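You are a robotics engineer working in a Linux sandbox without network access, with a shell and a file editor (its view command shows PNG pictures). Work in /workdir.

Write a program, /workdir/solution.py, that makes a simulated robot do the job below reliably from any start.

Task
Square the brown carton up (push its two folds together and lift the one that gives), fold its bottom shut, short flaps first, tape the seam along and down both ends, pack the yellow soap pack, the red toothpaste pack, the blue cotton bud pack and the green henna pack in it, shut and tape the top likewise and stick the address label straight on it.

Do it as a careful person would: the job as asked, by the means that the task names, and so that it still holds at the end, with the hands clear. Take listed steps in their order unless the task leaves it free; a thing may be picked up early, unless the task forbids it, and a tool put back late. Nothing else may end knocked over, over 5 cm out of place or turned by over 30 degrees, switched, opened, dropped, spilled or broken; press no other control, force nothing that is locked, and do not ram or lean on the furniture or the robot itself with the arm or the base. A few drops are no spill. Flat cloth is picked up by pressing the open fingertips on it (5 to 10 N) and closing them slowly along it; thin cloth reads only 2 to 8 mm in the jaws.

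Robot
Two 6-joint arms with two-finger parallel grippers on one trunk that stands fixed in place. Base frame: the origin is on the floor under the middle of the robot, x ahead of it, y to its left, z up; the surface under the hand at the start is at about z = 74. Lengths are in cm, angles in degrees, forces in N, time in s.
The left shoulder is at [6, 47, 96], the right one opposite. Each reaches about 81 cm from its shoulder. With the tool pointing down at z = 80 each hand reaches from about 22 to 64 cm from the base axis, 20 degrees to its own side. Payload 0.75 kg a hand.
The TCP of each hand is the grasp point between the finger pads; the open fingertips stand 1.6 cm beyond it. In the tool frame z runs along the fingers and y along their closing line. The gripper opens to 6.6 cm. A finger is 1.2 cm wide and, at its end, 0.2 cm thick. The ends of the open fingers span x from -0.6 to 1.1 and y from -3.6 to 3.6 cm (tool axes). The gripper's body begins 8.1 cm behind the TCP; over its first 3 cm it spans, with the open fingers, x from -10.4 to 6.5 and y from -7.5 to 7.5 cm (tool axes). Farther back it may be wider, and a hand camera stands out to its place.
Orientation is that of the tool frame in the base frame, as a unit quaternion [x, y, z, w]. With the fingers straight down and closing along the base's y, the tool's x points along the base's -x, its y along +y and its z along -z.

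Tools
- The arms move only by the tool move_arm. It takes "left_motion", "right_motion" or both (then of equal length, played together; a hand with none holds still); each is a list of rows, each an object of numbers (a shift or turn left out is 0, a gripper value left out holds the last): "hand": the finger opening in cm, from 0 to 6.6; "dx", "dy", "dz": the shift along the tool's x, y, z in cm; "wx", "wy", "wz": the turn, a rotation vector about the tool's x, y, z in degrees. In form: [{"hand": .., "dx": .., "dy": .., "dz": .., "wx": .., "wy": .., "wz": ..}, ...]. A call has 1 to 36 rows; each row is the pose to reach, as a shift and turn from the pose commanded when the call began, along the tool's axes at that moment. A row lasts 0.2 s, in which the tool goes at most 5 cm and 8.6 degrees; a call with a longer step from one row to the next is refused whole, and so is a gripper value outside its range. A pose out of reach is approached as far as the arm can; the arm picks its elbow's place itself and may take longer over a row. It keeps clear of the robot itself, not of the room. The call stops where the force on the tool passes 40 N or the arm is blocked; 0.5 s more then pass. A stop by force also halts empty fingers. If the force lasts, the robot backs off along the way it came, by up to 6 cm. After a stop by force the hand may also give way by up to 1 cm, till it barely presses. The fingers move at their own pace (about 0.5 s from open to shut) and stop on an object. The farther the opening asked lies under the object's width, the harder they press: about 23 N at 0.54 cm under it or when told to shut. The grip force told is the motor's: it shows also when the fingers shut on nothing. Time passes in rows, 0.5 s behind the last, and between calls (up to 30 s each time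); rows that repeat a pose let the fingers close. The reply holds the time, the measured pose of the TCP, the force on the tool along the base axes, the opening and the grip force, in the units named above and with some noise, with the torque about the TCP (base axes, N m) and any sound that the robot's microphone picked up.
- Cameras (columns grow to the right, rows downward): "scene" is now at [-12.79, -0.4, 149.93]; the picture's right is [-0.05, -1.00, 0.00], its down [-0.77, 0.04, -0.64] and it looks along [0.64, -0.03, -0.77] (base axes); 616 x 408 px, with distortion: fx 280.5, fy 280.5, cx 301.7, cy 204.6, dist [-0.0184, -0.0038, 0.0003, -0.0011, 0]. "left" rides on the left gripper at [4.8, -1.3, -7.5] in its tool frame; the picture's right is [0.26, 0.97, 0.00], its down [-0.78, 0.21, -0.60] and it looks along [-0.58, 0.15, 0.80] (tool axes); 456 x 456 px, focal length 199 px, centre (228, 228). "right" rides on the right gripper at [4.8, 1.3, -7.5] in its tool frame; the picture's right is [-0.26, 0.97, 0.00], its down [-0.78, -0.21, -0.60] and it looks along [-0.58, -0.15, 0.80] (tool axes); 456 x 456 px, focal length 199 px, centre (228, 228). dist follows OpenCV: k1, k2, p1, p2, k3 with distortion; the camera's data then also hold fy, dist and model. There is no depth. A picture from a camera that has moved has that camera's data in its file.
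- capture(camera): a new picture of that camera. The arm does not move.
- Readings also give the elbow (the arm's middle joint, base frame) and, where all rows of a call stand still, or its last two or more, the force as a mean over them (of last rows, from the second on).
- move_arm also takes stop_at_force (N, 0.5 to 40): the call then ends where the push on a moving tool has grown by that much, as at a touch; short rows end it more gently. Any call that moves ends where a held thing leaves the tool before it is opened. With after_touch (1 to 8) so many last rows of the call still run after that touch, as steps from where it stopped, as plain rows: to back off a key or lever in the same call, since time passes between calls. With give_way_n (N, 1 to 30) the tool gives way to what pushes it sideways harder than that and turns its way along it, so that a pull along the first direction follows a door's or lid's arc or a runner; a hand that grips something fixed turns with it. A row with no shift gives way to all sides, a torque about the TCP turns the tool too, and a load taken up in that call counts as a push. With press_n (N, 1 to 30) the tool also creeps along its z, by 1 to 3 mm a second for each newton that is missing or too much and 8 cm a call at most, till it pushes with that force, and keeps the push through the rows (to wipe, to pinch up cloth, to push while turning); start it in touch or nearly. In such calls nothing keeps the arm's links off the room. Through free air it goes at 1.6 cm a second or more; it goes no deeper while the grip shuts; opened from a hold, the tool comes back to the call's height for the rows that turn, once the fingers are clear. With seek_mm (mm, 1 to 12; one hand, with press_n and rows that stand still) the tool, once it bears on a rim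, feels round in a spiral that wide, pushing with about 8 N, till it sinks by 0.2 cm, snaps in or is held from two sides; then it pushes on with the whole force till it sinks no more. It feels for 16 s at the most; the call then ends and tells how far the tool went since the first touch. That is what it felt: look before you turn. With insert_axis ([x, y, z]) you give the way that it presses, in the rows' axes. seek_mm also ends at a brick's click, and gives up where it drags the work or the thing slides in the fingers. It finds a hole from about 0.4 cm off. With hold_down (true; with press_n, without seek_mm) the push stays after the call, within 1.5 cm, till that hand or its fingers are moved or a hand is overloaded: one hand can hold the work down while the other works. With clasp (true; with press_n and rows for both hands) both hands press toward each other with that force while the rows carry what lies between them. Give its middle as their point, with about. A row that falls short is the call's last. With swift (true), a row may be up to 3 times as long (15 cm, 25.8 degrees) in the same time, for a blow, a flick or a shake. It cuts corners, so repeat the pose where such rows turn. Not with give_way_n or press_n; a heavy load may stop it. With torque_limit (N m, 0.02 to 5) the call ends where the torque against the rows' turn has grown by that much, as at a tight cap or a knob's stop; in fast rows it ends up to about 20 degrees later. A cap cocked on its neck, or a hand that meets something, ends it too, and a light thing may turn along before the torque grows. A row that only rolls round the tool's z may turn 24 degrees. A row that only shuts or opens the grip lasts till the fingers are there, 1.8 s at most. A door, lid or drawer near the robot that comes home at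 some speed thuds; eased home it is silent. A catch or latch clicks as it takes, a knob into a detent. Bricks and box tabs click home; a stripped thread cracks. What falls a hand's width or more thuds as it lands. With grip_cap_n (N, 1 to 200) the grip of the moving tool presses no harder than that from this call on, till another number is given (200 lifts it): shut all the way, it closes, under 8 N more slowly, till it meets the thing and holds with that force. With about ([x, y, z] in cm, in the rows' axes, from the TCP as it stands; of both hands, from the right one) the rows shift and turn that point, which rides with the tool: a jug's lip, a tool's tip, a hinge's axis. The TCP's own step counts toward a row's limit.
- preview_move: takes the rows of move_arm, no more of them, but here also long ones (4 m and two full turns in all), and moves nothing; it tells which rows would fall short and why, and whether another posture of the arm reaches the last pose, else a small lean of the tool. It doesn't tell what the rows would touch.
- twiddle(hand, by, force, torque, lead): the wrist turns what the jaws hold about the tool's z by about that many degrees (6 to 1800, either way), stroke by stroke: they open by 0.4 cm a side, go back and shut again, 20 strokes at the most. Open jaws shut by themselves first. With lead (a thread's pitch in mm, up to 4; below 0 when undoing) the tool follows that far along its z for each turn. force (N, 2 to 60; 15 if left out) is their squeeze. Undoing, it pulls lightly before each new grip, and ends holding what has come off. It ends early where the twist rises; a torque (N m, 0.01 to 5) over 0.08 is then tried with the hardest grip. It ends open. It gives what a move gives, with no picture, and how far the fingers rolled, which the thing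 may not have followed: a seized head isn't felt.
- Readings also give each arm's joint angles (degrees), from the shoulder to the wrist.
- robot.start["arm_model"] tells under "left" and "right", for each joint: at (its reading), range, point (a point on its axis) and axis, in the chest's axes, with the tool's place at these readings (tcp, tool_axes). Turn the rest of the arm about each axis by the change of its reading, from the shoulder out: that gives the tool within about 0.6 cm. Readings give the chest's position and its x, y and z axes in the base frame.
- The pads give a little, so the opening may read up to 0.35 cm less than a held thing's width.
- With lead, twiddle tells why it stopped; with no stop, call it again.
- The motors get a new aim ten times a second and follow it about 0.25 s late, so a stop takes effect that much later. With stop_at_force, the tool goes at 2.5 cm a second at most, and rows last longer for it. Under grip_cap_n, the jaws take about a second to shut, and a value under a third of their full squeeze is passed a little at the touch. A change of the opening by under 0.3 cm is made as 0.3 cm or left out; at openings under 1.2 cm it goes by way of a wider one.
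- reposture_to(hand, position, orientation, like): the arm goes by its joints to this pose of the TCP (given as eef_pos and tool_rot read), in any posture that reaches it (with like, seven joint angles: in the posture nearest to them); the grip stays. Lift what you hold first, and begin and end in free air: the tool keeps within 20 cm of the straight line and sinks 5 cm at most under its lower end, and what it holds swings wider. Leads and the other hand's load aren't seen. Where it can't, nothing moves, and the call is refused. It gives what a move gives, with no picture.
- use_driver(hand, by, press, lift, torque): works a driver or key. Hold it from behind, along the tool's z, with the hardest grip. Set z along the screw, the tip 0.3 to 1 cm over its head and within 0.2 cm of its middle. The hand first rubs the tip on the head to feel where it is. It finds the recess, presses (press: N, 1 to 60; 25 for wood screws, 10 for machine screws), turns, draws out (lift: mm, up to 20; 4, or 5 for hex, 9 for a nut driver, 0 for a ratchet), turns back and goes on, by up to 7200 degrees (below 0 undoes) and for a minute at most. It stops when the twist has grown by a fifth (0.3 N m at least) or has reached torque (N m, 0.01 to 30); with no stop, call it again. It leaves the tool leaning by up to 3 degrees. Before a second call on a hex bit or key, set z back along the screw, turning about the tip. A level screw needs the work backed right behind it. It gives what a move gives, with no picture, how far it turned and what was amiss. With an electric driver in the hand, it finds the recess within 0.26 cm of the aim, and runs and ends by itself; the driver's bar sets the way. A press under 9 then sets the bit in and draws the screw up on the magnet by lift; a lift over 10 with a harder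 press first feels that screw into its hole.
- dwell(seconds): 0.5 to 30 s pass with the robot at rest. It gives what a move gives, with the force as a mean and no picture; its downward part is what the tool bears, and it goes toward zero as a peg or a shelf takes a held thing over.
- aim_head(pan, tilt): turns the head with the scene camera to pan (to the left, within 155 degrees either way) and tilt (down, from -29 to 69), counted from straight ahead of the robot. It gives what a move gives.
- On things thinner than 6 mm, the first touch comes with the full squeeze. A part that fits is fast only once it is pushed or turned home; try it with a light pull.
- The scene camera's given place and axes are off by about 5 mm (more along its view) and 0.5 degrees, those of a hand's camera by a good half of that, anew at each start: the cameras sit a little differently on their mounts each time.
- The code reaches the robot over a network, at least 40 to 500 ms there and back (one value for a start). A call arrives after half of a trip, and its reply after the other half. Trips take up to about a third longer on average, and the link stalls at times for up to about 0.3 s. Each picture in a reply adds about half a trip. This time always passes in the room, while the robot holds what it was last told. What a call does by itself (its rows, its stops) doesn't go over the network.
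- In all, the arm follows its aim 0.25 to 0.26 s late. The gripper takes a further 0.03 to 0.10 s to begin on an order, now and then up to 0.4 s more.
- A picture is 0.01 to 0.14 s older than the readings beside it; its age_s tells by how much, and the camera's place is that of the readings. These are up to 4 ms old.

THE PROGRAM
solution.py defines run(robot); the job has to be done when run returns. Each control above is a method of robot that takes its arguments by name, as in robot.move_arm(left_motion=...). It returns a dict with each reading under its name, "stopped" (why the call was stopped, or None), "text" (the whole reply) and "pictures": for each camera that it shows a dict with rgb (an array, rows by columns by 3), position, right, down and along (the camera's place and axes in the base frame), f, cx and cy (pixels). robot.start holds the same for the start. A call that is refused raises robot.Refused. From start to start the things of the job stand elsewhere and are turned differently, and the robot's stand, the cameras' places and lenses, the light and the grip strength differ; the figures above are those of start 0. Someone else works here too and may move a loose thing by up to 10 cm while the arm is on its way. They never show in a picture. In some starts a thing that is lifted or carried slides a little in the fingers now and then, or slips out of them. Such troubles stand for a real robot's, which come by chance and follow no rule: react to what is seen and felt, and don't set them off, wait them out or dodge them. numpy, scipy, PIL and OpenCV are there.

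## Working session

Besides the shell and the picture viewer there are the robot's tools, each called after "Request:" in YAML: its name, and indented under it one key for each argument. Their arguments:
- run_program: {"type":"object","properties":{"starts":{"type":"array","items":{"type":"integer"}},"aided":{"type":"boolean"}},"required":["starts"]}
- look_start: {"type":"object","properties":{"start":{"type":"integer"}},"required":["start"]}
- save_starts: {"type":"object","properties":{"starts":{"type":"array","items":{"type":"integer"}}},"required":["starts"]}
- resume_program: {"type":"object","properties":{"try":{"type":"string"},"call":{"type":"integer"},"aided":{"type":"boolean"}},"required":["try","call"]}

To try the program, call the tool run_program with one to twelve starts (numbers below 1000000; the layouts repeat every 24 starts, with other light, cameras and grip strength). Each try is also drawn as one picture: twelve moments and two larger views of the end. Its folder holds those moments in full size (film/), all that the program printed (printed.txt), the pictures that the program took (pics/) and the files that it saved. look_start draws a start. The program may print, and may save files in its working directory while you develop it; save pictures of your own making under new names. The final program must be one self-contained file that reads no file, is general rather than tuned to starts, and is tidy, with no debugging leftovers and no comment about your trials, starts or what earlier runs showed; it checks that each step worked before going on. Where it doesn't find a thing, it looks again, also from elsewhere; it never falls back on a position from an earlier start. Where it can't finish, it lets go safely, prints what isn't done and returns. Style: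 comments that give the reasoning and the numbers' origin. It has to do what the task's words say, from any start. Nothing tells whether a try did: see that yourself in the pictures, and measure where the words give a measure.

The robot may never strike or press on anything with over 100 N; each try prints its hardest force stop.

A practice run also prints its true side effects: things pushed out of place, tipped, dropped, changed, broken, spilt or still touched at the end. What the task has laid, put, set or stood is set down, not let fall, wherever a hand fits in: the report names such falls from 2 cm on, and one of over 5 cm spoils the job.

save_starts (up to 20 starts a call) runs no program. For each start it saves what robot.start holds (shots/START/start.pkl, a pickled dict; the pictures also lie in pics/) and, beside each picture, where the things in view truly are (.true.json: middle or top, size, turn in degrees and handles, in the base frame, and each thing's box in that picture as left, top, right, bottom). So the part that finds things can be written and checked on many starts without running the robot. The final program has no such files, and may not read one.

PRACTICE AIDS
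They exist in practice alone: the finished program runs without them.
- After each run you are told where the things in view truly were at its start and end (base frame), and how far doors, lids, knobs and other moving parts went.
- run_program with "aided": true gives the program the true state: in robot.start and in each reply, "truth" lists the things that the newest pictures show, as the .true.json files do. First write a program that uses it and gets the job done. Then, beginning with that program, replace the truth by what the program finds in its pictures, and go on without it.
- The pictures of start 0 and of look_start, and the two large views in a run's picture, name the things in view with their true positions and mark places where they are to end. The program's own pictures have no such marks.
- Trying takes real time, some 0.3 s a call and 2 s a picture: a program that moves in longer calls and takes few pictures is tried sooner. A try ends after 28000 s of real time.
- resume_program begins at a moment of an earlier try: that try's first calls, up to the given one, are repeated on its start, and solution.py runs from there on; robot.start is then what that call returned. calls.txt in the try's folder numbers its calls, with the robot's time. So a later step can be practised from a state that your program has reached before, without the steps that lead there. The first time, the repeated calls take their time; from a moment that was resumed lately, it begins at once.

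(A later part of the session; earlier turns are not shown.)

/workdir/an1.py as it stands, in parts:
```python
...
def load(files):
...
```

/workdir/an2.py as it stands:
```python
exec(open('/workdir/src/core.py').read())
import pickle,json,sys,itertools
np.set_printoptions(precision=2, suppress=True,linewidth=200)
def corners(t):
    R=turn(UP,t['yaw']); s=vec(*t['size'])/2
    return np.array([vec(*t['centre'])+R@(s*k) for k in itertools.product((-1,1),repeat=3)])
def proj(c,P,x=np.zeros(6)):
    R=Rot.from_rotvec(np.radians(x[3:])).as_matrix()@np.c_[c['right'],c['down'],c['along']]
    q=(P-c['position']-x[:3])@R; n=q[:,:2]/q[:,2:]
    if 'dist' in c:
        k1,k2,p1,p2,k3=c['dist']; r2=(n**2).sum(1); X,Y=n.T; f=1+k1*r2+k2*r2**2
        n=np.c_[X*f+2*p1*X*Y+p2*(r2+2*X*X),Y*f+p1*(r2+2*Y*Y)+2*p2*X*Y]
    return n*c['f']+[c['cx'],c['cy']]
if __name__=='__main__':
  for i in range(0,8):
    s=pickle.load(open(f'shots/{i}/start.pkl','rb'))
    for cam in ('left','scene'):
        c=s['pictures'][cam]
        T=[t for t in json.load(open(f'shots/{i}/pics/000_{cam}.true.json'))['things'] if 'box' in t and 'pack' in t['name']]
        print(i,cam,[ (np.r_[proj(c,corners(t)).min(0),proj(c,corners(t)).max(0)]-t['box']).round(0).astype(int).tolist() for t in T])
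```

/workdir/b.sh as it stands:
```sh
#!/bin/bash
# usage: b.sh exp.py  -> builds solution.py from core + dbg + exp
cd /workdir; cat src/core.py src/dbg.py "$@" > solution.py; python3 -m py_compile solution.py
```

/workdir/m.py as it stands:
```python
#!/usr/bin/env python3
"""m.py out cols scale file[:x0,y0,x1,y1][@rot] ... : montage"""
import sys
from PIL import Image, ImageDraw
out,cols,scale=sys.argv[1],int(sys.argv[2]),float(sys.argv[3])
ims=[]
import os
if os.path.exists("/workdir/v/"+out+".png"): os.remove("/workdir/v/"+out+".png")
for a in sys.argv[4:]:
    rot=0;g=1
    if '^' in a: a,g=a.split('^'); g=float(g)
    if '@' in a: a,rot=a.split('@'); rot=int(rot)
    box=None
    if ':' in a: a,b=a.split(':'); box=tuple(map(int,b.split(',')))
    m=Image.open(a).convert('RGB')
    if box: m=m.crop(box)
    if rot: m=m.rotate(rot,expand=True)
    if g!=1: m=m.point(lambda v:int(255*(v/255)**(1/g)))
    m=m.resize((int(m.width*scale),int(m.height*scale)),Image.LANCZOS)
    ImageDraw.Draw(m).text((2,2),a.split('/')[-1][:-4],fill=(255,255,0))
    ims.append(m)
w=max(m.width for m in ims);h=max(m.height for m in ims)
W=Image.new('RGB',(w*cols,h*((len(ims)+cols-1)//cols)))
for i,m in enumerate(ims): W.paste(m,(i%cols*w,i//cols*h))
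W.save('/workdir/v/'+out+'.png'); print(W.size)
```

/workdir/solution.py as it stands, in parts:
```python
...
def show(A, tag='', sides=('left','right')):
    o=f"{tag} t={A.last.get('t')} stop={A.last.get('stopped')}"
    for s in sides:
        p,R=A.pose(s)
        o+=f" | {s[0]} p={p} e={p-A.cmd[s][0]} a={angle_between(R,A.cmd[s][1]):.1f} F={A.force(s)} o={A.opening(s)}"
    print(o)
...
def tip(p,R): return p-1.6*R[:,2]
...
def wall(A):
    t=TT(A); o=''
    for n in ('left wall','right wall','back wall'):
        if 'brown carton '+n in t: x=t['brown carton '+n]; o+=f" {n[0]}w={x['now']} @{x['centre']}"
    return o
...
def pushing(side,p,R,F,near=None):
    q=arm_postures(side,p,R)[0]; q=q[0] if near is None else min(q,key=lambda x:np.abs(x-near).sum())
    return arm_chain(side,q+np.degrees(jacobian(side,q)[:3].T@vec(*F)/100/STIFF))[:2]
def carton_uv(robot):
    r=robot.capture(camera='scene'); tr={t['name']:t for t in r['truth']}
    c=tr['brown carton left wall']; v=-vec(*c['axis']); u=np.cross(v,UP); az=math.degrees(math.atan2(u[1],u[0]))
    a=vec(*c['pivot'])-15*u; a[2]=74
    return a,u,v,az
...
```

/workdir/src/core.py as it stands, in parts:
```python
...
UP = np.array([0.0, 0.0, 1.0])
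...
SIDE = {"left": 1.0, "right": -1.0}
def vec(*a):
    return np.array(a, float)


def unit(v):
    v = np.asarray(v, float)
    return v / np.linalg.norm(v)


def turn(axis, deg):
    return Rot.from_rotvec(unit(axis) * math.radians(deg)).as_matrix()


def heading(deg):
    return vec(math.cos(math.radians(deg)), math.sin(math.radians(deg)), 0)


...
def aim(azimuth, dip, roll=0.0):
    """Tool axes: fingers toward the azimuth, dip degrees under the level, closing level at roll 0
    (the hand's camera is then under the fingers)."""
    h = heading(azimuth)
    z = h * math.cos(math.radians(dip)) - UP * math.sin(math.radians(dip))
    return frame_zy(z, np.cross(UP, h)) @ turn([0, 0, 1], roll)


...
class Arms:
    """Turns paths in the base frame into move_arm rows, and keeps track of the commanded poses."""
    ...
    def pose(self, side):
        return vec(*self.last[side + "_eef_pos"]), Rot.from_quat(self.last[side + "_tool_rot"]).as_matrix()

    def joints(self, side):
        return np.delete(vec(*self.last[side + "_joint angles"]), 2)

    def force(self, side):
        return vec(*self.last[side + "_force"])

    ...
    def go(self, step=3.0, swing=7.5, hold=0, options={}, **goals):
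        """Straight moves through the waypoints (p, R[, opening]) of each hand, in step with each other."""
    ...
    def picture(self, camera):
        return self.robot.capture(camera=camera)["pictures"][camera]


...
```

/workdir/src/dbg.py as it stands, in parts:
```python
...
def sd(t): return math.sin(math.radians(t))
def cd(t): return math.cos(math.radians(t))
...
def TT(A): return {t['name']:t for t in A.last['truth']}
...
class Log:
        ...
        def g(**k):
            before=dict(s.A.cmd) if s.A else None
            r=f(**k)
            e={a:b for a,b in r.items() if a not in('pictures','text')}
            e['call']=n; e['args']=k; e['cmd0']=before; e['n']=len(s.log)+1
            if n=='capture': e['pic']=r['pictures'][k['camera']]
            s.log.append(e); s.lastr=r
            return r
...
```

Request:
run_program:
  starts: [3]
  aided: true

```text
start 3: the program ran to its end; ended at 47 s after 36 calls; force stops 0; side effects: goods board was pushed out of place; picture: runs/011_start3/film.png
truly, at the start (base frame, cm): brown carton middle [43.7, 5.0, 74.2], turned -81.0 degrees; yellow soap pack middle [43.1, 26.2, 76.4], turned 0.0 degrees; brown carton inside top [39.6, 4.3, 81.8], turned -81.0 degrees; red toothpaste pack middle [45.4, 35.1, 76.4], turned 0.0 degrees; blue cotton bud pack middle [60.6, 35.1, 76.6], turned 0.0 degrees; green henna pack middle [58.1, 26.1, 76.5], turned 0.0 degrees; address label middle [55.0, -48.0, 82.3], turned -93.0 degrees; brown carton back bottom flap middle [37.6, -11.2, 75.1], turned to 0.0 degrees (shut 90.0, open 0.0); brown carton back wall middle [46.1, -9.8, 75.1], turned to 178.0 degrees (shut 90.0, open 0.0); brown carton front bottom flap middle [35.2, 3.6,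 74.2], turned to 0.0 degrees (shut 90.0, open 0.0); brown carton left bottom flap middle [35.0, 7.2, 74.8], turned to 0.0 degrees (shut 90.0, open 0.0); brown carton left wall middle [43.1, 8.5, 74.8], turned to 2.0 degrees (shut 90.0, open 0.0); beige parts board middle [51.6, 30.1, 74.4], turned -90.0 degrees; brown carton left top flap middle [51.3, 9.8, 74.8], turned to 0.0 degrees (shut 90.0, open 0.0); brown carton back top flap middle [54.6, -8.4, 75.1], turned to 0.0 degrees (shut 90.0, open 0.0); red tape gun middle [52.1, -34.0, 77.7], turned -3.0 degrees
truly, at the end (base frame, cm): yellow soap pack middle [42.5, 36.0, 76.4], turned -8.0 degrees; brown carton inside top [34.2, 20.0, 81.8], turned -97.0 degrees; red toothpaste pack middle [46.1, 44.5, 76.4], turned -8.0 degrees; blue cotton bud pack middle [61.1, 42.2, 76.6], turned -10.0 degrees; green henna pack middle [57.2, 33.7, 76.5], turned -9.0 degrees; address label middle [55.0, -48.0, 82.3], turned -93.0 degrees; brown carton left wall middle [38.8, 23.0, 74.8], turned to 2.0 degrees (shut 90.0, open 0.0); brown carton left top flap middle [47.0, 22.0, 74.8], turned to 0.2 degrees (shut 90.0, open 0.0); brown carton front top flap middle [47.0, 18.4, 74.2], turned to 0.0 degrees (shut 90.0, open 0.0); brown carton left bottom flap middle [30.6, 23.9, 74.8], turned to 0.0 degrees (shut 90.0, open 0.0); brown carton front bottom flap middle [29.8, 20.5, 74.2], turned to 0.2 degrees (shut 90.0, open 0.0); red tape gun middle [52.1, -34.0, 77.7], turned -3.0 degrees; brown carton back wall middle [36.6, 4.6, 75.1], turned to 178.0 degrees (shut 90.0, open 0.0); brown carton back top flap middle [45.2, 3.6, 75.1], turned to -0.0 degrees (shut 90.0, open 0.0); brown carton back bottom flap middle [28.0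, 5.6, 75.1], turned to 0.0 degrees (shut 90.0, open 0.0); brown carton right top flap middle [44.4, 0.1, 74.4], turned to -0.0 degrees (shut 90.0, open 0.0)
truly, parts that move: brown carton back bottom flap turns from 90 (shut) to 0 (open) degrees: 0 at the start, 0 to 0 on the way, 0 at the end; brown carton back wall turns from 90 (shut) to 0 (open) degrees: 178 at the start, 177.9 to 178 on the way, 178 at the end; brown carton front bottom flap turns from 90 (shut) to 0 (open) degrees: 0 at the start, 0 to 0.2 on the way, 0.2 at the end; brown carton left bottom flap turns from 90 (shut) to 0 (open) degrees: 0 at the start, 0 to 0 on the way, 0 at the end; brown carton left wall turns from 90 (shut) to 0 (open) degrees: 2 at the start, 2 to 2.2 on the way, 2 at the end; brown carton left top flap turns from 90 (shut) to 0 (open) degrees: 0 at the start, 0 to 0.2 on the way, 0.2 at the end; brown carton back top flap turns from 90 (shut) to 0 (open) degrees: 0 at the start, 0 to 0 on the way, -0 at the end; brown carton right wall turns from 90 (shut) to 0 (open) degrees: 2 at the start, 2 to 2.2 on the way, 2 at the end
.9  0.6] [-0.   0.3  0.4] [-6.7 -9.7 -0.5]  lw=2.0 @[43.1, 9.1, 74.8] bw=178.0 @[46.2, -9.1, 75.2]
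8 None [ 0.  -0.5  0.3] [-4.7 10.3  1.7] [-0.   0.4  0.5] [ -7.7 -16.1   1.4]  lw=2.0 @[43.1, 9.2, 74.9] bw=178.0 @[46.2, -9.0, 75.2]
12 None [ 0.1 -0.6  0.4] [-3.3 13.7  3.7] [-0.   0.4  0.5] [ -1.  -17.9   2.4]  lw=2.0 @[43.1, 9.3, 74.9] bw=178.0 @[46.2, -9.0, 75.2]
16 stop [ 0.1 -0.6  0.5] [-0.8  1.7  1. ] [-0.   0.5  0.5] [-2.3 -2.2 -0.6]  lw=2.0 @[43.1, 9.3, 74.8] bw=178.0 @[46.2, -8.9, 75.1]
64 64 t=17.6 stop=None | l p=[41.6 18.7 76. ] e=[ 0.1 -0.1  0.6] a=0.7 F=[-6.9  5.7 13.6] o=6.59 | r p=[ 48.4 -22.1  76. ] e=[-0.1 -0.1  0.7] a=0.6 F=[-6.6 -3.8  9.6] o=6.59
4 None [-0.1 -0.3  0.3] [-5.8  6.6  3. ] [-0.6  0.9  0.1] [ 4.4 -2.1 -5. ]  lw=2.0 @[43.0, 9.8, 74.8] rw=2.0 @[46.7, -11.9, 74.4] bw=17
8 None [-0.1 -0.6  0.4] [-6.4 10.2  2.1] [-0.5  0.9  0.1] [-2.1 -8.9 -3.6]  lw=2.0 @[43.0, 9.8, 74.8] rw=2.0 @[46.8, -11.9, 74.5] bw=17
12 None [-0.  -0.9  0.6] [-0.3  9.8  5.7] [-0.5  1.   0.2] [ -5.7 -15.2  -3.3]  lw=2.1 @[43.0, 9.8, 74.8] rw=2.1 @[46.8, -11.9, 74.6] bw=17
16 None [-0.2 -1.3  0.8] [-2.8 16.4  2.5] [-0.6  1.4  0.3] [  3.  -16.5  -4.6]  lw=2.2 @[43.3, 10.2, 74.9] rw=2.2 @[48.6, -11.2, 74.6] bw=1
20 stop [-0.2 -1.4  0.8] [-0.5  0.6  0.1] [-0.5  1.3  0.3] [-2.1 -0.1 -0.8]  lw=2.0 @[43.3, 10.2, 74.8] rw=2.0 @[48.6, -11.2, 74.4] bw=1
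80 72 t=29.9 stop=None | l p=[41.2 19.6 76.5] e=[0.1 0.1 0.9] a=0.6 F=[-16.3  10.5  22.4] o=6.47 | r p=[ 49.  -20.4  75.8] e=[-0.2 -0.2  0.5] a=0.3 F=[-11.9  -6.    8. ] o=6.59
4 None [-0.2 -0.9  0.4] [-5.   4.3  1. ] [-0.6  1.3  0.4] [-7.3 -4.2 -1.1]  lw=2.0 @[41.8, 12.1, 74.8] rw=2.0 @[43.5, -9.9, 74.4] bw=17
8 None [-1.  -2.   0.5] [-2.2  2.7 -0.9] [-0.8  1.5  0.4] [ 7.3 -2.2 -4.3]  lw=2.0 @[41.5, 12.6, 74.8] rw=2.0 @[42.3, -9.5, 74.4] bw=17
12 None [-1.3 -2.9  0.7] [-1.5  1.7 -0.7] [-2.1  3.6  0.4] [-5.7 -8.  -1.7]  lw=2.0 @[40.9, 15.0, 74.8] rw=2.0 @[41.1, -7.0, 74.5] bw=17
16 None [-2.  -3.8  0.8] [-2.8  4.2 -1.2] [-3.4  5.3  0.5] [ 2.6 -4.5 -2.1]  lw=2.0 @[40.3, 17.1, 74.9] rw=2.0 @[39.9, -4.9, 74.5] bw=17
20 None [-2.6 -4.9  1. ] [ 1.4 -0.9 -4.6] [-4.9  7.1  0.5] [ 1.2 -4.9 -1.8]  lw=2.0 @[39.7, 19.3, 74.9] rw=2.0 @[38.5, -2.7, 74.5] bw=17
24 None [-3.1 -6.1  1.3] [-2.5  2.2 -2. ] [-6.2  8.6  0.6] [ 3.2 -4.  -3.3]  lw=2.0 @[39.3, 21.1, 74.9] rw=2.0 @[37.4, -0.8, 74.6] bw=17
28 None [-3.8 -6.9  1.3] [ 0.   0.2 -5.3] [-7.6 10.1  0.7] [ -7.4 -11.1  -1.6]  lw=2.1 @[38.8, 22.9, 74.9] rw=2.1 @[36.2, 1.0, 74.7] bw=177
```

```bash
cd /workdir; python3 -c "
import pickle
for e in pickle.load(open('runs/011_start3/log.pkl','rb')):
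    if e.get('stopped'): print(e['n'],e['stopped'])
"; cd runs/011_start3/pics; L=($(ls *_left.png)); R=($(ls *_right.png)); /workdir/m.py a 2 1.8 ${L[1]}:50,100,406,260@180^1.5  ${L[2]}:50,100,406,260@180^1.5 ${R[1]}:50,100,406,260@180^1.5 ${R[2]}:50,100,406,260@180^1.5
```

```text
8 stopped in row 4 (right hand): the arm was blocked (hand on something outside); the commanded pose is now the measured one
19 stopped in row 4 (right hand): the arm was blocked (hand on something outside); the commanded pose is now the measured one
(1280, 576)
```

View /workdir/v/a.png

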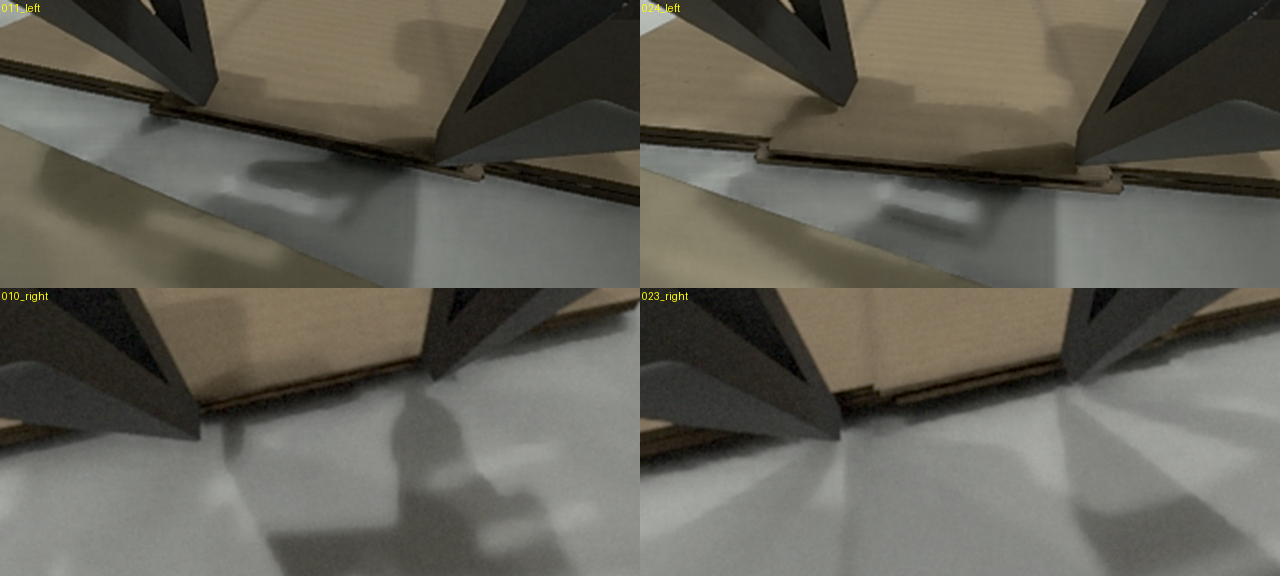

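```bash
cd /workdir
cat > exp/e2.py <<'E'
def exp(A,robot):
    robot.aim_head(pan=0,tilt=48)
    A.go(left=((35,30,100),aim(-60,70)),right=((35,-30,100),aim(60,70)))
    for dl,dr in ((86,62),):
        a,u,v,az=carton_uv(robot); b=a+22*u
        RL=aim(az,dl); RR=aim(az+180,dr)
        A.go(left=[(tip(a-1.8*u+6*UP,RL),RL,5),(tip(a-1.8*u-0.2*UP,RL),RL)],right=[(tip(b+17*u+6*UP,RR),RR,5),(tip(b+17*u-0.2*UP,RR),RR)])
        show(A,f'{dl} {dr}')
        P={s:A.pose(s)[0] for s in SIDE}
        P['right']=P['right']-2*u
        for F,up in ((3,3),(6,4),(9,5),(12,5),(15,5),(15,8),(15,11),(15,14),(17,17),(17,22)):
            s=A.go(step=0.6,left=pushing('left',P['left'],RL,(F-3)*u-10*UP),right=pushing('right',P['right'],RR,-F*u+up*UP))
            print(F,up,s and 'stop',*[f"{A.pose(k)[0]-P[k]}" for k in SIDE],A.force('right'),wall(A)[:28])
            if s: break
            if (F,up)==(15,5): A.picture('right');A.picture('left')
        A.picture('right');A.picture('left');A.picture('scene')
E
./b.sh exp/e2.py
```

```text
(no output)
```

Request:
run_program:
  starts: [3]
  aided: true

```text
start 3: the program ran to its end; ended at 17 s after 18 calls; force stops 0; side effects: parcel left is still touched; picture: runs/012_start3/film.png
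truly, at the start (base frame, cm): brown carton middle [43.7, 5.0, 74.2], turned -81.0 degrees; yellow soap pack middle [43.1, 26.2, 76.4], turned 0.0 degrees; brown carton inside top [39.6, 4.3, 81.8], turned -81.0 degrees; red toothpaste pack middle [45.4, 35.1, 76.4], turned 0.0 degrees; blue cotton bud pack middle [60.6, 35.1, 76.6], turned 0.0 degrees; green henna pack middle [58.1, 26.1, 76.5], turned 0.0 degrees; address label middle [55.0, -48.0, 82.3], turned -93.0 degrees; brown carton back bottom flap middle [37.6, -11.2, 75.1], turned to 0.0 degrees (shut 90.0, open 0.0); brown carton back wall middle [46.1, -9.8, 75.1], turned to 178.0 degrees (shut 90.0, open 0.0); brown carton front bottom flap middle [35.2, 3.6, 74.2], turned to 0.0 degrees (shut 90.0, open 0.0); brown carton left bottom flap middle [35.0, 7.2, 74.8], turned to 0.0 degrees (shut 90.0, open 0.0); brown carton left wall middle [43.1, 8.5, 74.8], turned to 2.0 degrees (shut 90.0, open 0.0); beige parts board middle [51.6, 30.1, 74.4], turned -90.0 degrees; brown carton left top flap middle [51.3, 9.8, 74.8], turned to 0.0 degrees (shut 90.0, open 0.0); brown carton back top flap middle [54.6, -8.4, 75.1], turned to 0.0 degrees (shut 90.0, open 0.0); red tape gun middle [52.1, -34.0, 77.7], turned -3.0 degrees
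truly, at the end (base frame, cm): brown carton middle [42.8, 6.6, 74.2], turned -81.0 degrees; yellow soap pack middle [43.1, 26.2, 76.4], turned 0.0 degrees; brown carton inside top [38.7, 6.0, 81.8], turned -81.0 degrees; red toothpaste pack middle [45.4, 35.1, 76.4], turned 0.0 degrees; blue cotton bud pack middle [60.6, 35.1, 76.6], turned 0.0 degrees; green henna pack middle [58.1, 26.1, 76.5], turned 0.0 degrees; address label middle [55.0, -48.0, 82.3], turned -93.0 degrees; brown carton left wall middle [42.3, 10.1, 74.8], turned to 2.0 degrees (shut 90.0, open 0.0); brown carton right wall middle [45.6, -11.7, 74.4], turned to 2.0 degrees (shut 90.0, open 0.0); brown carton left top flap middle [50.5, 11.3, 74.8], turned to 0.0 degrees (shut 90.0, open 0.0); brown carton right top flap middle [53.8, -10.4, 74.4], turned to -0.0 degrees (shut 90.0, open 0.0); brown carton left bottom flap middle [34.2, 8.9, 74.8], turned to 0.0 degrees (shut 90.0, open 0.0); brown carton back wall middle [45.1, -8.2, 75.1], turned to 178.0 degrees (shut 90.0, open 0.0); brown carton right bottom flap middle [37.5, -12.9, 74.4], turned to -0.0 degrees (shut 90.0, open 0.0); brown carton front top flap middle [51.4, 7.9, 74.2], turned to 0.0 degrees (shut 90.0, open 0.0); brown carton back top flap middle [53.6, -6.9, 75.1], turned to 0.0 degrees (shut 90.0, open 0.0)
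truly, parts that move: brown carton back bottom flap turns from 90 (shut) to 0 (open) degrees: 0 at the start, 0 to 0 on the way, 0 at the end; brown carton back wall turns from 90 (shut) to 0 (open) degrees: 178 at the start, 176.4 to 178 on the way, 178 at the end; brown carton front bottom flap turns from 90 (shut) to 0 (open) degrees: 0 at the start, 0 to 0 on the way, 0 at the end; brown carton left bottom flap turns from 90 (shut) to 0 (open) degrees: 0 at the start, 0 to 0 on the way, 0 at the end; brown carton left wall turns from 90 (shut) to 0 (open) degrees: 2 at the start, 2 to 3.6 on the way, 2 at the end; brown carton left top flap turns from 90 (shut) to 0 (open) degrees: 0 at the start, 0 to 0 on the way, 0 at the end; brown carton back top flap turns from 90 (shut) to 0 (open) degrees: 0 at the start, 0 to 0 on the way, 0 at the end; brown carton front top flap turns from 90 (shut) to 0 (open) degrees: 0 at the start, 0 to 0 on the way, 0 at the end
86 62 t=6.5 stop=None | l p=[41.9 17.9 76. ] e=[0.3 0.  0.6] a=0.4 F=[-0.2  0.2  4.9] o=5.0 | r p=[ 47.8 -22.9  75.9] e=[-0.4  0.5  0.7] a=0.7 F=[-9.9 -4.6 11.5] o=5.07
3 3 None [-0.2  0.1 -0.3] [-0.6  0.6  0.1] [-4.7 -5.5  0.5]  lw=2.0 @[42.5, 9.9, 74.8] b
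6 4 None [-0.1  0.1 -0.3] [-0.3  0.8  0.3] [-3.5 -8.8  0.5]  lw=2.0 @[42.4, 10.0, 74.9] 
9 5 None [-0.1  0.1 -0.3] [-0.2  0.8  0.3] [ 2.  -9.8 -0.4]  lw=2.0 @[42.4, 10.0, 74.9] 
12 5 None [-0.1  0.1 -0.3] [-0.2  0.8  0.3] [  4.7 -14.8  -2.2]  lw=2.0 @[42.4, 10.0, 74.9] 
15 5 None [-0.1  0.1 -0.3] [-0.3  0.8  0.3] [ -4.  -21.   -0.4]  lw=2.1 @[42.3, 10.0, 74.9] 
15 8 None [-0.1  0.1 -0.3] [-0.2  0.9  0.4] [ -7.1 -23.   -2.1]  lw=3.1 @[42.3, 10.0, 75.0] 
15 11 None [-0.1  0.1 -0.3] [-0.1  0.9  0.4] [ -2.7 -21.5  -3.9]  lw=3.4 @[42.3, 10.0, 75.0] 
15 14 None [-0.1  0.1 -0.3] [-0.1  0.9  0.5] [  1.4 -20.   -4. ]  lw=3.6 @[42.3, 10.0, 75.0] 
17 17 stop [-0.1  0.1 -0.3] [0.2 0.9 0.8] [-1.8 -0.8  0.2]  lw=2.0 @[42.3, 10.1, 74.8]
```

```bash
cd /workdir; cat > exp/e2.py <<'E'
def exp(A,robot):
    robot.aim_head(pan=0,tilt=48)
    A.go(left=((35,30,100),aim(-60,70)),right=((35,-30,100),aim(60,70)))
    dl,dr=86,62
    a,u,v,az=carton_uv(robot); b=a+22*u
    RL=aim(az,dl); RR=aim(az+180,dr)
    A.go(left=[(tip(a-1.8*u+6*UP,RL),RL,5),(tip(a-1.8*u-0.2*UP,RL),RL)],right=[(tip(b+17*u+6*UP,RR),RR,5),(tip(b+17*u-0.2*UP,RR),RR)])
    P={s:A.pose(s)[0] for s in SIDE}
    P['right']=P['right']-2*u
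    for F,up in ((4,3),(14,5)):
        s=A.go(step=0.6,left=pushing('left',P['left'],RL,(F-3)*u-10*UP),right=pushing('right',P['right'],RR,-F*u+up*UP))
    pr=A.pose('right')[0]; tl=A.pose('left')[0]+1.6*RL[:,2]
    for th,F,dl in ((5,14,86),(9,12,86),(15,8,80),(25,5,70),(40,4,55),(60,3,42),(75,3,40),(90,3,38),(100,3,38)):
        RL=aim(az,dl)
        c=pr+15*((cd(th)-1)*u+(sd(th)-sd(2))*UP)
        s=A.go(step=1,swing=5,left=pushing('left',tip(tl+0.3*UP*(86-dl)/40,RL),RL,max(F-3,0)*u-6*UP),right=pushing('right',c,RR,-F*u+(10 if th<45 else 5 if th<70 else -2)*UP))
        print(th,s and 'stop',A.pose('left')[0]+1.6*RL[:,2]-tl,A.pose('right')[0]-c,A.force('right'),wall(A)[:28])
        if s: break
        if th in (25,60,90,100): A.picture('scene')
    A.go(step=0.5,right=(A.cmd['right'][0]+6*u,RR)); print(wall(A))
    A.go(step=0.5,right=(A.cmd['right'][0]+6*u,RR)); print(wall(A))
    A.picture('scene')
    A.last=robot.dwell(seconds=10); print(wall(A))
E
./b.sh exp/e2.py
```

```text
(no output)
```

Request:
run_program:
  starts: [3]
  aided: true

```text
start 3: the program ran to its end; ended at 36 s after 17 calls; force stops 1, the hardest at 41 N; side effects: pk soap is still touched; picture: runs/013_start3/film.png
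truly, at the start (base frame, cm): brown carton middle [43.7, 5.0, 74.2], turned -81.0 degrees; yellow soap pack middle [43.1, 26.2, 76.4], turned 0.0 degrees; brown carton inside top [39.6, 4.3, 81.8], turned -81.0 degrees; red toothpaste pack middle [45.4, 35.1, 76.4], turned 0.0 degrees; blue cotton bud pack middle [60.6, 35.1, 76.6], turned 0.0 degrees; green henna pack middle [58.1, 26.1, 76.5], turned 0.0 degrees; address label middle [55.0, -48.0, 82.3], turned -93.0 degrees; brown carton back bottom flap middle [37.6, -11.2, 75.1], turned to 0.0 degrees (shut 90.0, open 0.0); brown carton back wall middle [46.1, -9.8, 75.1], turned to 178.0 degrees (shut 90.0, open 0.0); brown carton front bottom flap middle [35.2, 3.6, 74.2], turned to 0.0 degrees (shut 90.0, open 0.0); brown carton left bottom flap middle [35.0, 7.2, 74.8], turned to 0.0 degrees (shut 90.0, open 0.0); brown carton left wall middle [43.1, 8.5, 74.8], turned to 2.0 degrees (shut 90.0, open 0.0); beige parts board middle [51.6, 30.1, 74.4], turned -90.0 degrees; brown carton left top flap middle [51.3, 9.8, 74.8], turned to 0.0 degrees (shut 90.0, open 0.0); brown carton back top flap middle [54.6, -8.4, 75.1], turned to 0.0 degrees (shut 90.0, open 0.0); red tape gun middle [52.1, -34.0, 77.7], turned -3.0 degrees
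truly, at the end (base frame, cm): brown carton middle [44.2, 5.7, 74.2], turned -78.0 degrees; yellow soap pack middle [43.1, 26.1, 76.4], turned 0.0 degrees; brown carton inside top [40.1, 4.9, 81.8], turned -78.0 degrees; red toothpaste pack middle [45.4, 35.1, 76.4], turned 0.0 degrees; blue cotton bud pack middle [60.6, 35.1, 76.6], turned 0.0 degrees; green henna pack middle [58.1, 26.1, 76.5], turned 0.0 degrees; address label middle [55.0, -48.0, 82.3], turned -93.0 degrees; brown carton left wall middle [43.4, 9.5, 76.8], turned to 17.2 degrees (shut 90.0, open 0.0); brown carton left top flap middle [51.5, 11.2, 76.8], turned to 0.0 degrees (shut 90.0, open 0.0); brown carton left bottom flap middle [35.3, 7.8, 76.8], turned to 0.0 degrees (shut 90.0, open 0.0); red tape gun middle [52.1, -34.0, 77.7], turned -3.0 degrees; beige parts board middle [51.6, 30.1, 74.4], turned -90.0 degrees; brown carton front bottom flap middle [35.7, 3.9, 74.2], turned to 0.9 degrees (shut 90.0, open 0.0); brown carton right wall middle [47.9, -12.1, 76.4], turned to 17.2 degrees (shut 90.0, open 0.0); brown carton right bottom flap middle [39.8, -13.8, 76.4], turned to -0.0 degrees (shut 90.0, open 0.0); brown carton back wall middle [47.1, -8.3, 79.0], turned to 162.8 degrees (shut 90.0, open 0.0)
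truly, parts that move: brown carton back bottom flap turns from 90 (shut) to 0 (open) degrees: 0 at the start, 0 to 0 on the way, 0 at the end; brown carton back wall turns from 90 (shut) to 0 (open) degrees: 178 at the start, 119.4 to 178 on the way, 162.8 at the end; brown carton front bottom flap turns from 90 (shut) to 0 (open) degrees: 0 at the start, 0 to 0.9 on the way, 0.9 at the end; brown carton left bottom flap turns from 90 (shut) to 0 (open) degrees: 0 at the start, 0 to 0 on the way, 0 at the end; brown carton left wall turns from 90 (shut) to 0 (open) degrees: 2 at the start, 2 to 60.6 on the way, 17.2 at the end; brown carton left top flap turns from 90 (shut) to 0 (open) degrees: 0 at the start, 0 to 0 on the way, 0 at the end; brown carton back top flap turns from 90 (shut) to 0 (open) degrees: 0 at the start, 0 to 0 on the way, 0 at the end; brown carton right bottom flap turns from 90 (shut) to 0 (open) degrees: -0 at the start, -0 to -0 on the way, -0 at the end
5 None [ 0.   0.1 -0. ] [ 0.1  0.1 -0.1] [  3.5 -18.1  -8.5]  lw=2.1 @[42.5, 10.2, 75.0] 
9 None [0.  0.1 0. ] [0.2 0.2 0.1] [  1.9 -17.3  -7.1]  lw=11.2 @[42.5, 10.4, 76.0]
15 None [0.2 0.1 0.1] [0.2 0.3 0.3] [ 1.1 -9.9 -7.5]  lw=17.6 @[42.5, 10.6, 76.9]
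25 None [0.3 0.3 0.3] [0.1 0.5 0.3] [ 0.4 -6.3 -7.1]  lw=28.8 @[42.4, 11.3, 78.4]
40 None [0.4 0.5 0.6] [-0.2  0.7  0.4] [ 0.3 -3.4 -6.1]  lw=44.2 @[42.2, 12.6, 80.2]
60 stop [1.  0.1 2.1] [ 0.6 -0.9 -0.5] [6.6 1.5 3. ]  lw=60.6 @[42.4, 13.5, 82.7]
 lw=17.2 @[43.4, 9.5, 76.8] bw=162.8 @[47.1, -8.3, 79.0]
 lw=17.2 @[43.4, 9.5, 76.8] bw=162.8 @[47.1, -8.3, 79.0]
 lw=17.2 @[43.4, 9.5, 76.8] bw=162.8 @[47.1, -8.3, 79.0]
```

```bash
cd /workdir
cat >> src/dbg.py <<'E'
def view(side,target,az,dip,dist,roll=0):
    """tool pose that has target at dist from the camera, in the clear part of the picture"""
    R=aim(az,dip,roll); off=vec(4.8,-1.3*SIDE[side],-7.5); d=unit(vec(-0.3,0.08*SIDE[side],0.95))
    return vec(*target)-R@(off+dist*d),R
def gunT(t):
    return vec(*t['centre']),turn(UP,t['yaw'])
def names(r): return sorted(t['name'] for t in r['truth'])
E
cat > exp/e4.py <<'E'
def exp(A,robot):
    robot.aim_head(pan=0,tilt=48)
    A.go(left=((35,30,100),aim(-60,70)),right=((35,-34,95),aim(0,80)))
    A.go(right=view('right',(42,-34,80.6),0,105,22)); r=robot.capture(camera='right'); g={t['name']:t for t in r['truth']}['red tape gun']; print(g)
    c,G=gunT(g)
    A.go(right=view('right',c+G@vec(12,-3,2.9),0,108,10.5)); A.picture('right')
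    R=aim(g['yaw'],90); p=c+G@vec(-5.8,-1.8,-0.9)
    A.go(right=[(p+12*UP,R,5),(p-0.4*UP,R,5)]); show(A,sides=['right']); A.picture('right')
    A.go(right=(None,None,0),hold=3); show(A,sides=['right']); print(A.last['right_finger_force'])
    p0,R0=A.pose('right')
    A.go(step=1,right=(p+15*UP,R)); show(A,sides=['right']); A.picture('right'); print(TT(A).get('red tape gun'))
    # gun nose down, travelling toward azimuth 120
    def gun(roller,daz,al):
        d=heading(daz); X=-cd(al)*d-sd(al)*UP; Y=-sd(al)*d+cd(al)*UP; Gn=np.c_[X,Y,np.cross(X,Y)]
        cn=vec(*roller)-Gn@vec(14.2,-5.1,0)
        return cn+Gn@G.T@(p0-c), Gn@G.T@R0
    A.go(right=[((36,-28,102),aim(20,45)),gun((50,-12,86),120,50)]); show(A,sides=['right']); print(A.joints('right'))
    A.picture('scene'); A.picture('right'); print(TT(A).get('red tape gun'))
    A.go(left=view('left',(50,-12,86),-70,25,22)); A.picture('left');show(A)
E
./b.sh exp/e4.py
```

```text
(no output)
```

Request:
run_program:
  starts: [2]
  aided: true

```text
start 2: the program ran to its end; ended at 26 s after 16 calls; force stops 0; side effects: pk gun is still touched; picture: runs/014_start2/film.png
truly, at the start (base frame, cm): brown carton middle [42.7, 1.5, 74.2], turned -90.0 degrees; yellow soap pack middle [35.3, 21.8, 76.4], turned 0.0 degrees; brown carton inside top [38.5, 1.5, 81.8], turned -90.0 degrees; red toothpaste pack middle [37.6, 30.8, 76.4], turned 0.0 degrees; blue cotton bud pack middle [52.8, 30.8, 76.6], turned 0.0 degrees; green henna pack middle [50.3, 21.8, 76.5], turned 0.0 degrees; address label middle [47.3, -48.0, 82.3], turned -90.0 degrees; beige parts board middle [43.8, 25.8, 74.4], turned -90.0 degrees; brown carton back bottom flap middle [34.1, -13.5, 75.1], turned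 to 0.0 degrees (shut 90.0, open 0.0); brown carton back wall middle [42.7, -13.5, 75.1], turned to 178.0 degrees (shut 90.0, open 0.0); brown carton front bottom flap middle [34.1, 1.5, 74.2], turned to 0.0 degrees (shut 90.0, open 0.0); brown carton left bottom flap middle [34.5, 5.0, 74.8], turned to 0.0 degrees (shut 90.0, open 0.0); brown carton left wall middle [42.7, 5.0, 74.8], turned to 2.0 degrees (shut 90.0, open 0.0); brown carton back top flap middle [51.4, -13.5, 75.1], turned to 0.0 degrees (shut 90.0, open 0.0); brown carton front top flap middle [51.4, 1.5, 74.2], turned to 0.0 degrees (shut 90.0, open 0.0); brown carton left top flap middle [51.0, 5.0, 74.8], turned to 0.0 degrees (shut 90.0, open 0.0)
truly, at the end (base frame, cm): yellow soap pack middle [35.3, 21.8, 76.4], turned 0.0 degrees; brown carton inside top [38.5, 1.5, 81.8], turned -90.0 degrees; red toothpaste pack middle [37.6, 30.8, 76.4], turned 0.0 degrees; blue cotton bud pack middle [52.8, 30.8, 76.6], turned 0.0 degrees; green henna pack middle [50.3, 21.8, 76.5], turned 0.0 degrees; address label middle [47.3, -48.0, 82.3], turned -90.0 degrees; red tape gun middle [45.7, -19.3, 103.9], turned -10.0 degrees; brown carton left wall middle [42.7, 5.0, 74.8], turned to 2.0 degrees (shut 90.0, open 0.0); brown carton left top flap middle [51.0, 5.0, 74.8], turned to 0.0 degrees (shut 90.0, open 0.0); brown carton front top flap middle [51.4, 1.5, 74.2], turned to 0.0 degrees (shut 90.0, open 0.0); brown carton left bottom flap middle [34.5, 5.0, 74.8], turned to 0.0 degrees (shut 90.0, open 0.0); brown carton front bottom flap middle [34.1, 1.5, 74.2], turned to 0.0 degrees (shut 90.0, open 0.0); brown carton back wall middle [42.7, -13.5, 75.1], turned to 178.0 degrees (shut 90.0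, open 0.0); brown carton back top flap middle [51.4, -13.5, 75.1], turned to 0.0 degrees (shut 90.0, open 0.0); brown carton back bottom flap middle [34.1, -13.5, 75.1], turned to 0.0 degrees (shut 90.0, open 0.0); carton leaflet middle [72.8, -6.0, 87.3], turned -90.0 degrees
truly, parts that move: brown carton back bottom flap turns from 90 (shut) to 0 (open) degrees: 0 at the start, 0 to 0 on the way, 0 at the end; brown carton back wall turns from 90 (shut) to 0 (open) degrees: 178 at the start, 178 to 178 on the way, 178 at the end; brown carton front bottom flap turns from 90 (shut) to 0 (open) degrees: 0 at the start, 0 to 0 on the way, 0 at the end; brown carton left bottom flap turns from 90 (shut) to 0 (open) degrees: 0 at the start, 0 to 0 on the way, 0 at the end; brown carton left wall turns from 90 (shut) to 0 (open) degrees: 2 at the start, 2 to 2 on the way, 2 at the end; brown carton back top flap turns from 90 (shut) to 0 (open) degrees: 0 at the start, 0 to 0 on the way, 0 at the end; brown carton front top flap turns from 90 (shut) to 0 (open) degrees: 0 at the start, 0 to 0 on the way, 0 at the end; brown carton left top flap turns from 90 (shut) to 0 (open) degrees: 0 at the start, 0 to 0 on the way, 0 at the end
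{'name': 'red tape gun', 'centre': [43.7, -34.2, 77.7], 'size': [30.7, 12.5, 5.8], 'yaw': 0.0, 'tilt': 0, 'foot_top_z': [74.8, 80.6], 'handles': [[34.4, -35.9, 77.7]]}
 t=11.3 stop=None | r p=[ 38.3 -35.6  76.8] e=[0.4 0.4 0.4] a=0.8 F=[2.6 0.4 4.2] o=5.01
 t=13.3 stop=None | r p=[ 38.1 -35.6  76.7] e=[0.2 0.4 0.3] a=0.9 F=[-3.1 -1.2  3.3] o=2.19
23.7
 t=17.2 stop=None | r p=[ 37.2 -36.   90.7] e=[-0.7  0.  -1.1] a=2.0 F=[  0.9   0.7 -13. ] o=2.16
{'name': 'red tape gun', 'centre': [42.7, -34.3, 87.9], 'size': [30.7, 12.5, 5.8], 'yaw': -2.0, 'tilt': 36, 'foot_top_z': [76.3, 99.4], 'handles': [[35.1, -35.7, 93.4]]}
 t=21.2 stop=None | r p=[ 39.5 -18.3 101.8] e=[ -6.4 -15.4  -1.7] a=81.7 F=[-9.6 -6.9 -4.6] o=2.16
[ 40.3  -9.8 128.5  15.4   2.6  51.4]
{'name': 'red tape gun', 'centre': [45.6, -19.4, 103.8], 'size': [30.7, 12.5, 5.8], 'yaw': -10.0, 'tilt': 51, 'foot_top_z': [96.5, 111.2], 'handles': [[36.2, -18.7, 102.9]]}
 t=25.1 stop=None | l p=[45.1  0.4 89.8] e=[-0.   0.5 -0.2] a=0.9 F=[-8.4  8.1  4.2] o=6.6 | r p=[ 39.6 -18.2 102. ] e=[ -6.4 -15.3  -1.5] a=81.5 F=[-7.1 -6.3 -2. ] o=2.16
```

```bash
cd /workdir; python3 -c "
import pickle
L=pickle.load(open('runs/014_start2/log.pkl','rb'))
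e=L[11]; print({k:v for k,v in e.items() if k not in('truth','args','cmd0') and not k.startswith('left')}, len(e['args']['right_motion']))
"; cd runs/014_start2/pics; R=($(ls *_right.png)); /workdir/m.py a 2 1.5 ${R[1]}^1.6 ${R[2]}^1.6 ${R[3]}^1.6 ${R[4]}^1.6
```

```text
{'stopped': None, 't': 21.2, 'right_eef_pos': [39.52, -18.27, 101.83], 'right_tool_rot': [0.197, 0.848, 0.399, 0.288], 'right_force': [-9.6, -6.9, -4.6], 'right_wrist_torque': [-0.15, 0.67, 0.12], 'right_opening': 2.16, 'right_finger_force': 23.0, 'right_joint angles': [40.3, -9.8, 0.0, 128.5, 15.4, 2.6, 51.4], 'right_elbow': [6.61, -46.49, 126.61], 'right hand out of reach, approached as far as the arm can': "row 15 (row 15: the arm can't take that pose from this posture; short by 0.3 cm and 2.0 degrees)", "right joints allow a turn about the tool's z of": [180.0, -240.0], 'chest position': [0.03, -0.02, 96.01], 'chest axes': [[1.0, 0.0, -0.0001], [0.0, 1.0, 0.0], [0.0001, 0.0, 1.0]], 'head pan, tilt': [0.1, 48.1], 'call': 'move_arm', 'n': 12} 26
(1368, 1368)
```

View /workdir/v/a.png

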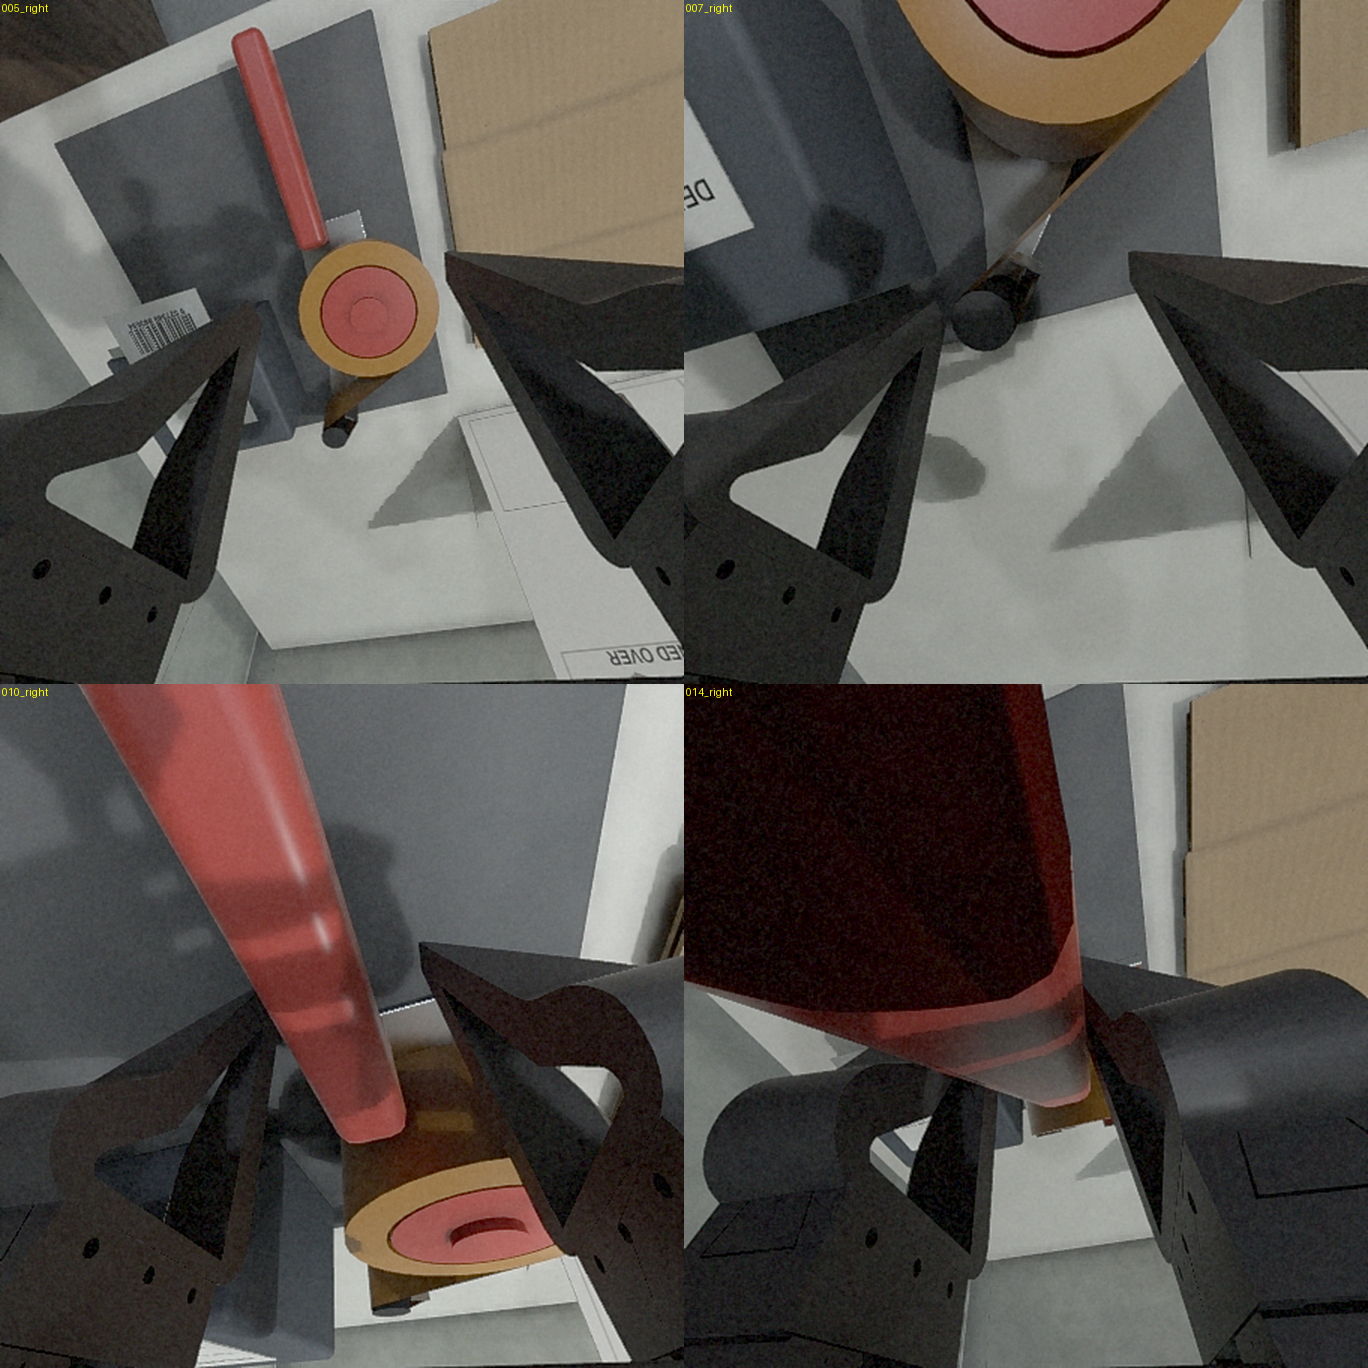

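```bash
cd /workdir
cat > an4.py <<'E'
exec(open('an2.py').read().split("if __name__")[0])
L=pickle.load(open('runs/014_start2/log.pkl','rb'))
P=[e['pic'] for e in L if e['call']=='capture']
L5=[(cv2.imread(f'runs/005_start0/pics/{n}_right.png')[...,::-1],json.load(open(f'runs/005_start0/pics/{n}_right.json'))) for n in ('005','007')]
def rect(c,rgb,c0,yaw,z,x0,x1,y0,y1,k):
    X,Y=np.meshgrid(np.arange(x0,x1,1/k),np.arange(y1,y0,-1/k))
    W=np.c_[X.ravel(),Y.ravel(),0*X.ravel()]@turn(UP,yaw).T+vec(*c0,z)
    uv=proj({a:np.array(b) for a,b in c.items()},W).astype(np.float32).reshape(*X.shape,2)
    im=cv2.remap(np.ascontiguousarray(rgb),uv[...,0],uv[...,1],cv2.INTER_CUBIC)
    im=(255*(im/255.)**(1/1.8)).astype(np.uint8)
    for x in range(math.ceil(x0),int(x1)+1):
        for y in range(math.ceil(y0),int(y1)+1):
            cv2.circle(im,(int((x-x0)*k),int((y1-y)*k)),2 if x%5==0 and y%5==0 else 1,(0,255,0) if x%5==0 and y%5==0 else (0,255,255),-1)
    return im
a=rect(P[0],P[0]['rgb'],(43.7,-34.2),0,80.4,-20,20,-10,10,30)
b=rect(P[1],P[1]['rgb'],(43.7,-34.2),0,80.4,9,17,-8,0,50)
c=[rect(j,i,(38.9,-34.2),-4,80.4,9,17,-8,0,50) for i,j in L5]
cv2.imwrite('v/a.png',np.vstack([a,np.hstack([b]+c)])[...,::-1])
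print(P[0]['position'],P[1]['position'],[j['position'] for i,j in L5])
E
python3 an4.py
```

```text
[ 40.81 -32.22 102.39] [ 55.75 -36.03  91.18] [[48.75, -34.54, 90.83], [54.09, -34.38, 91.27]]
```

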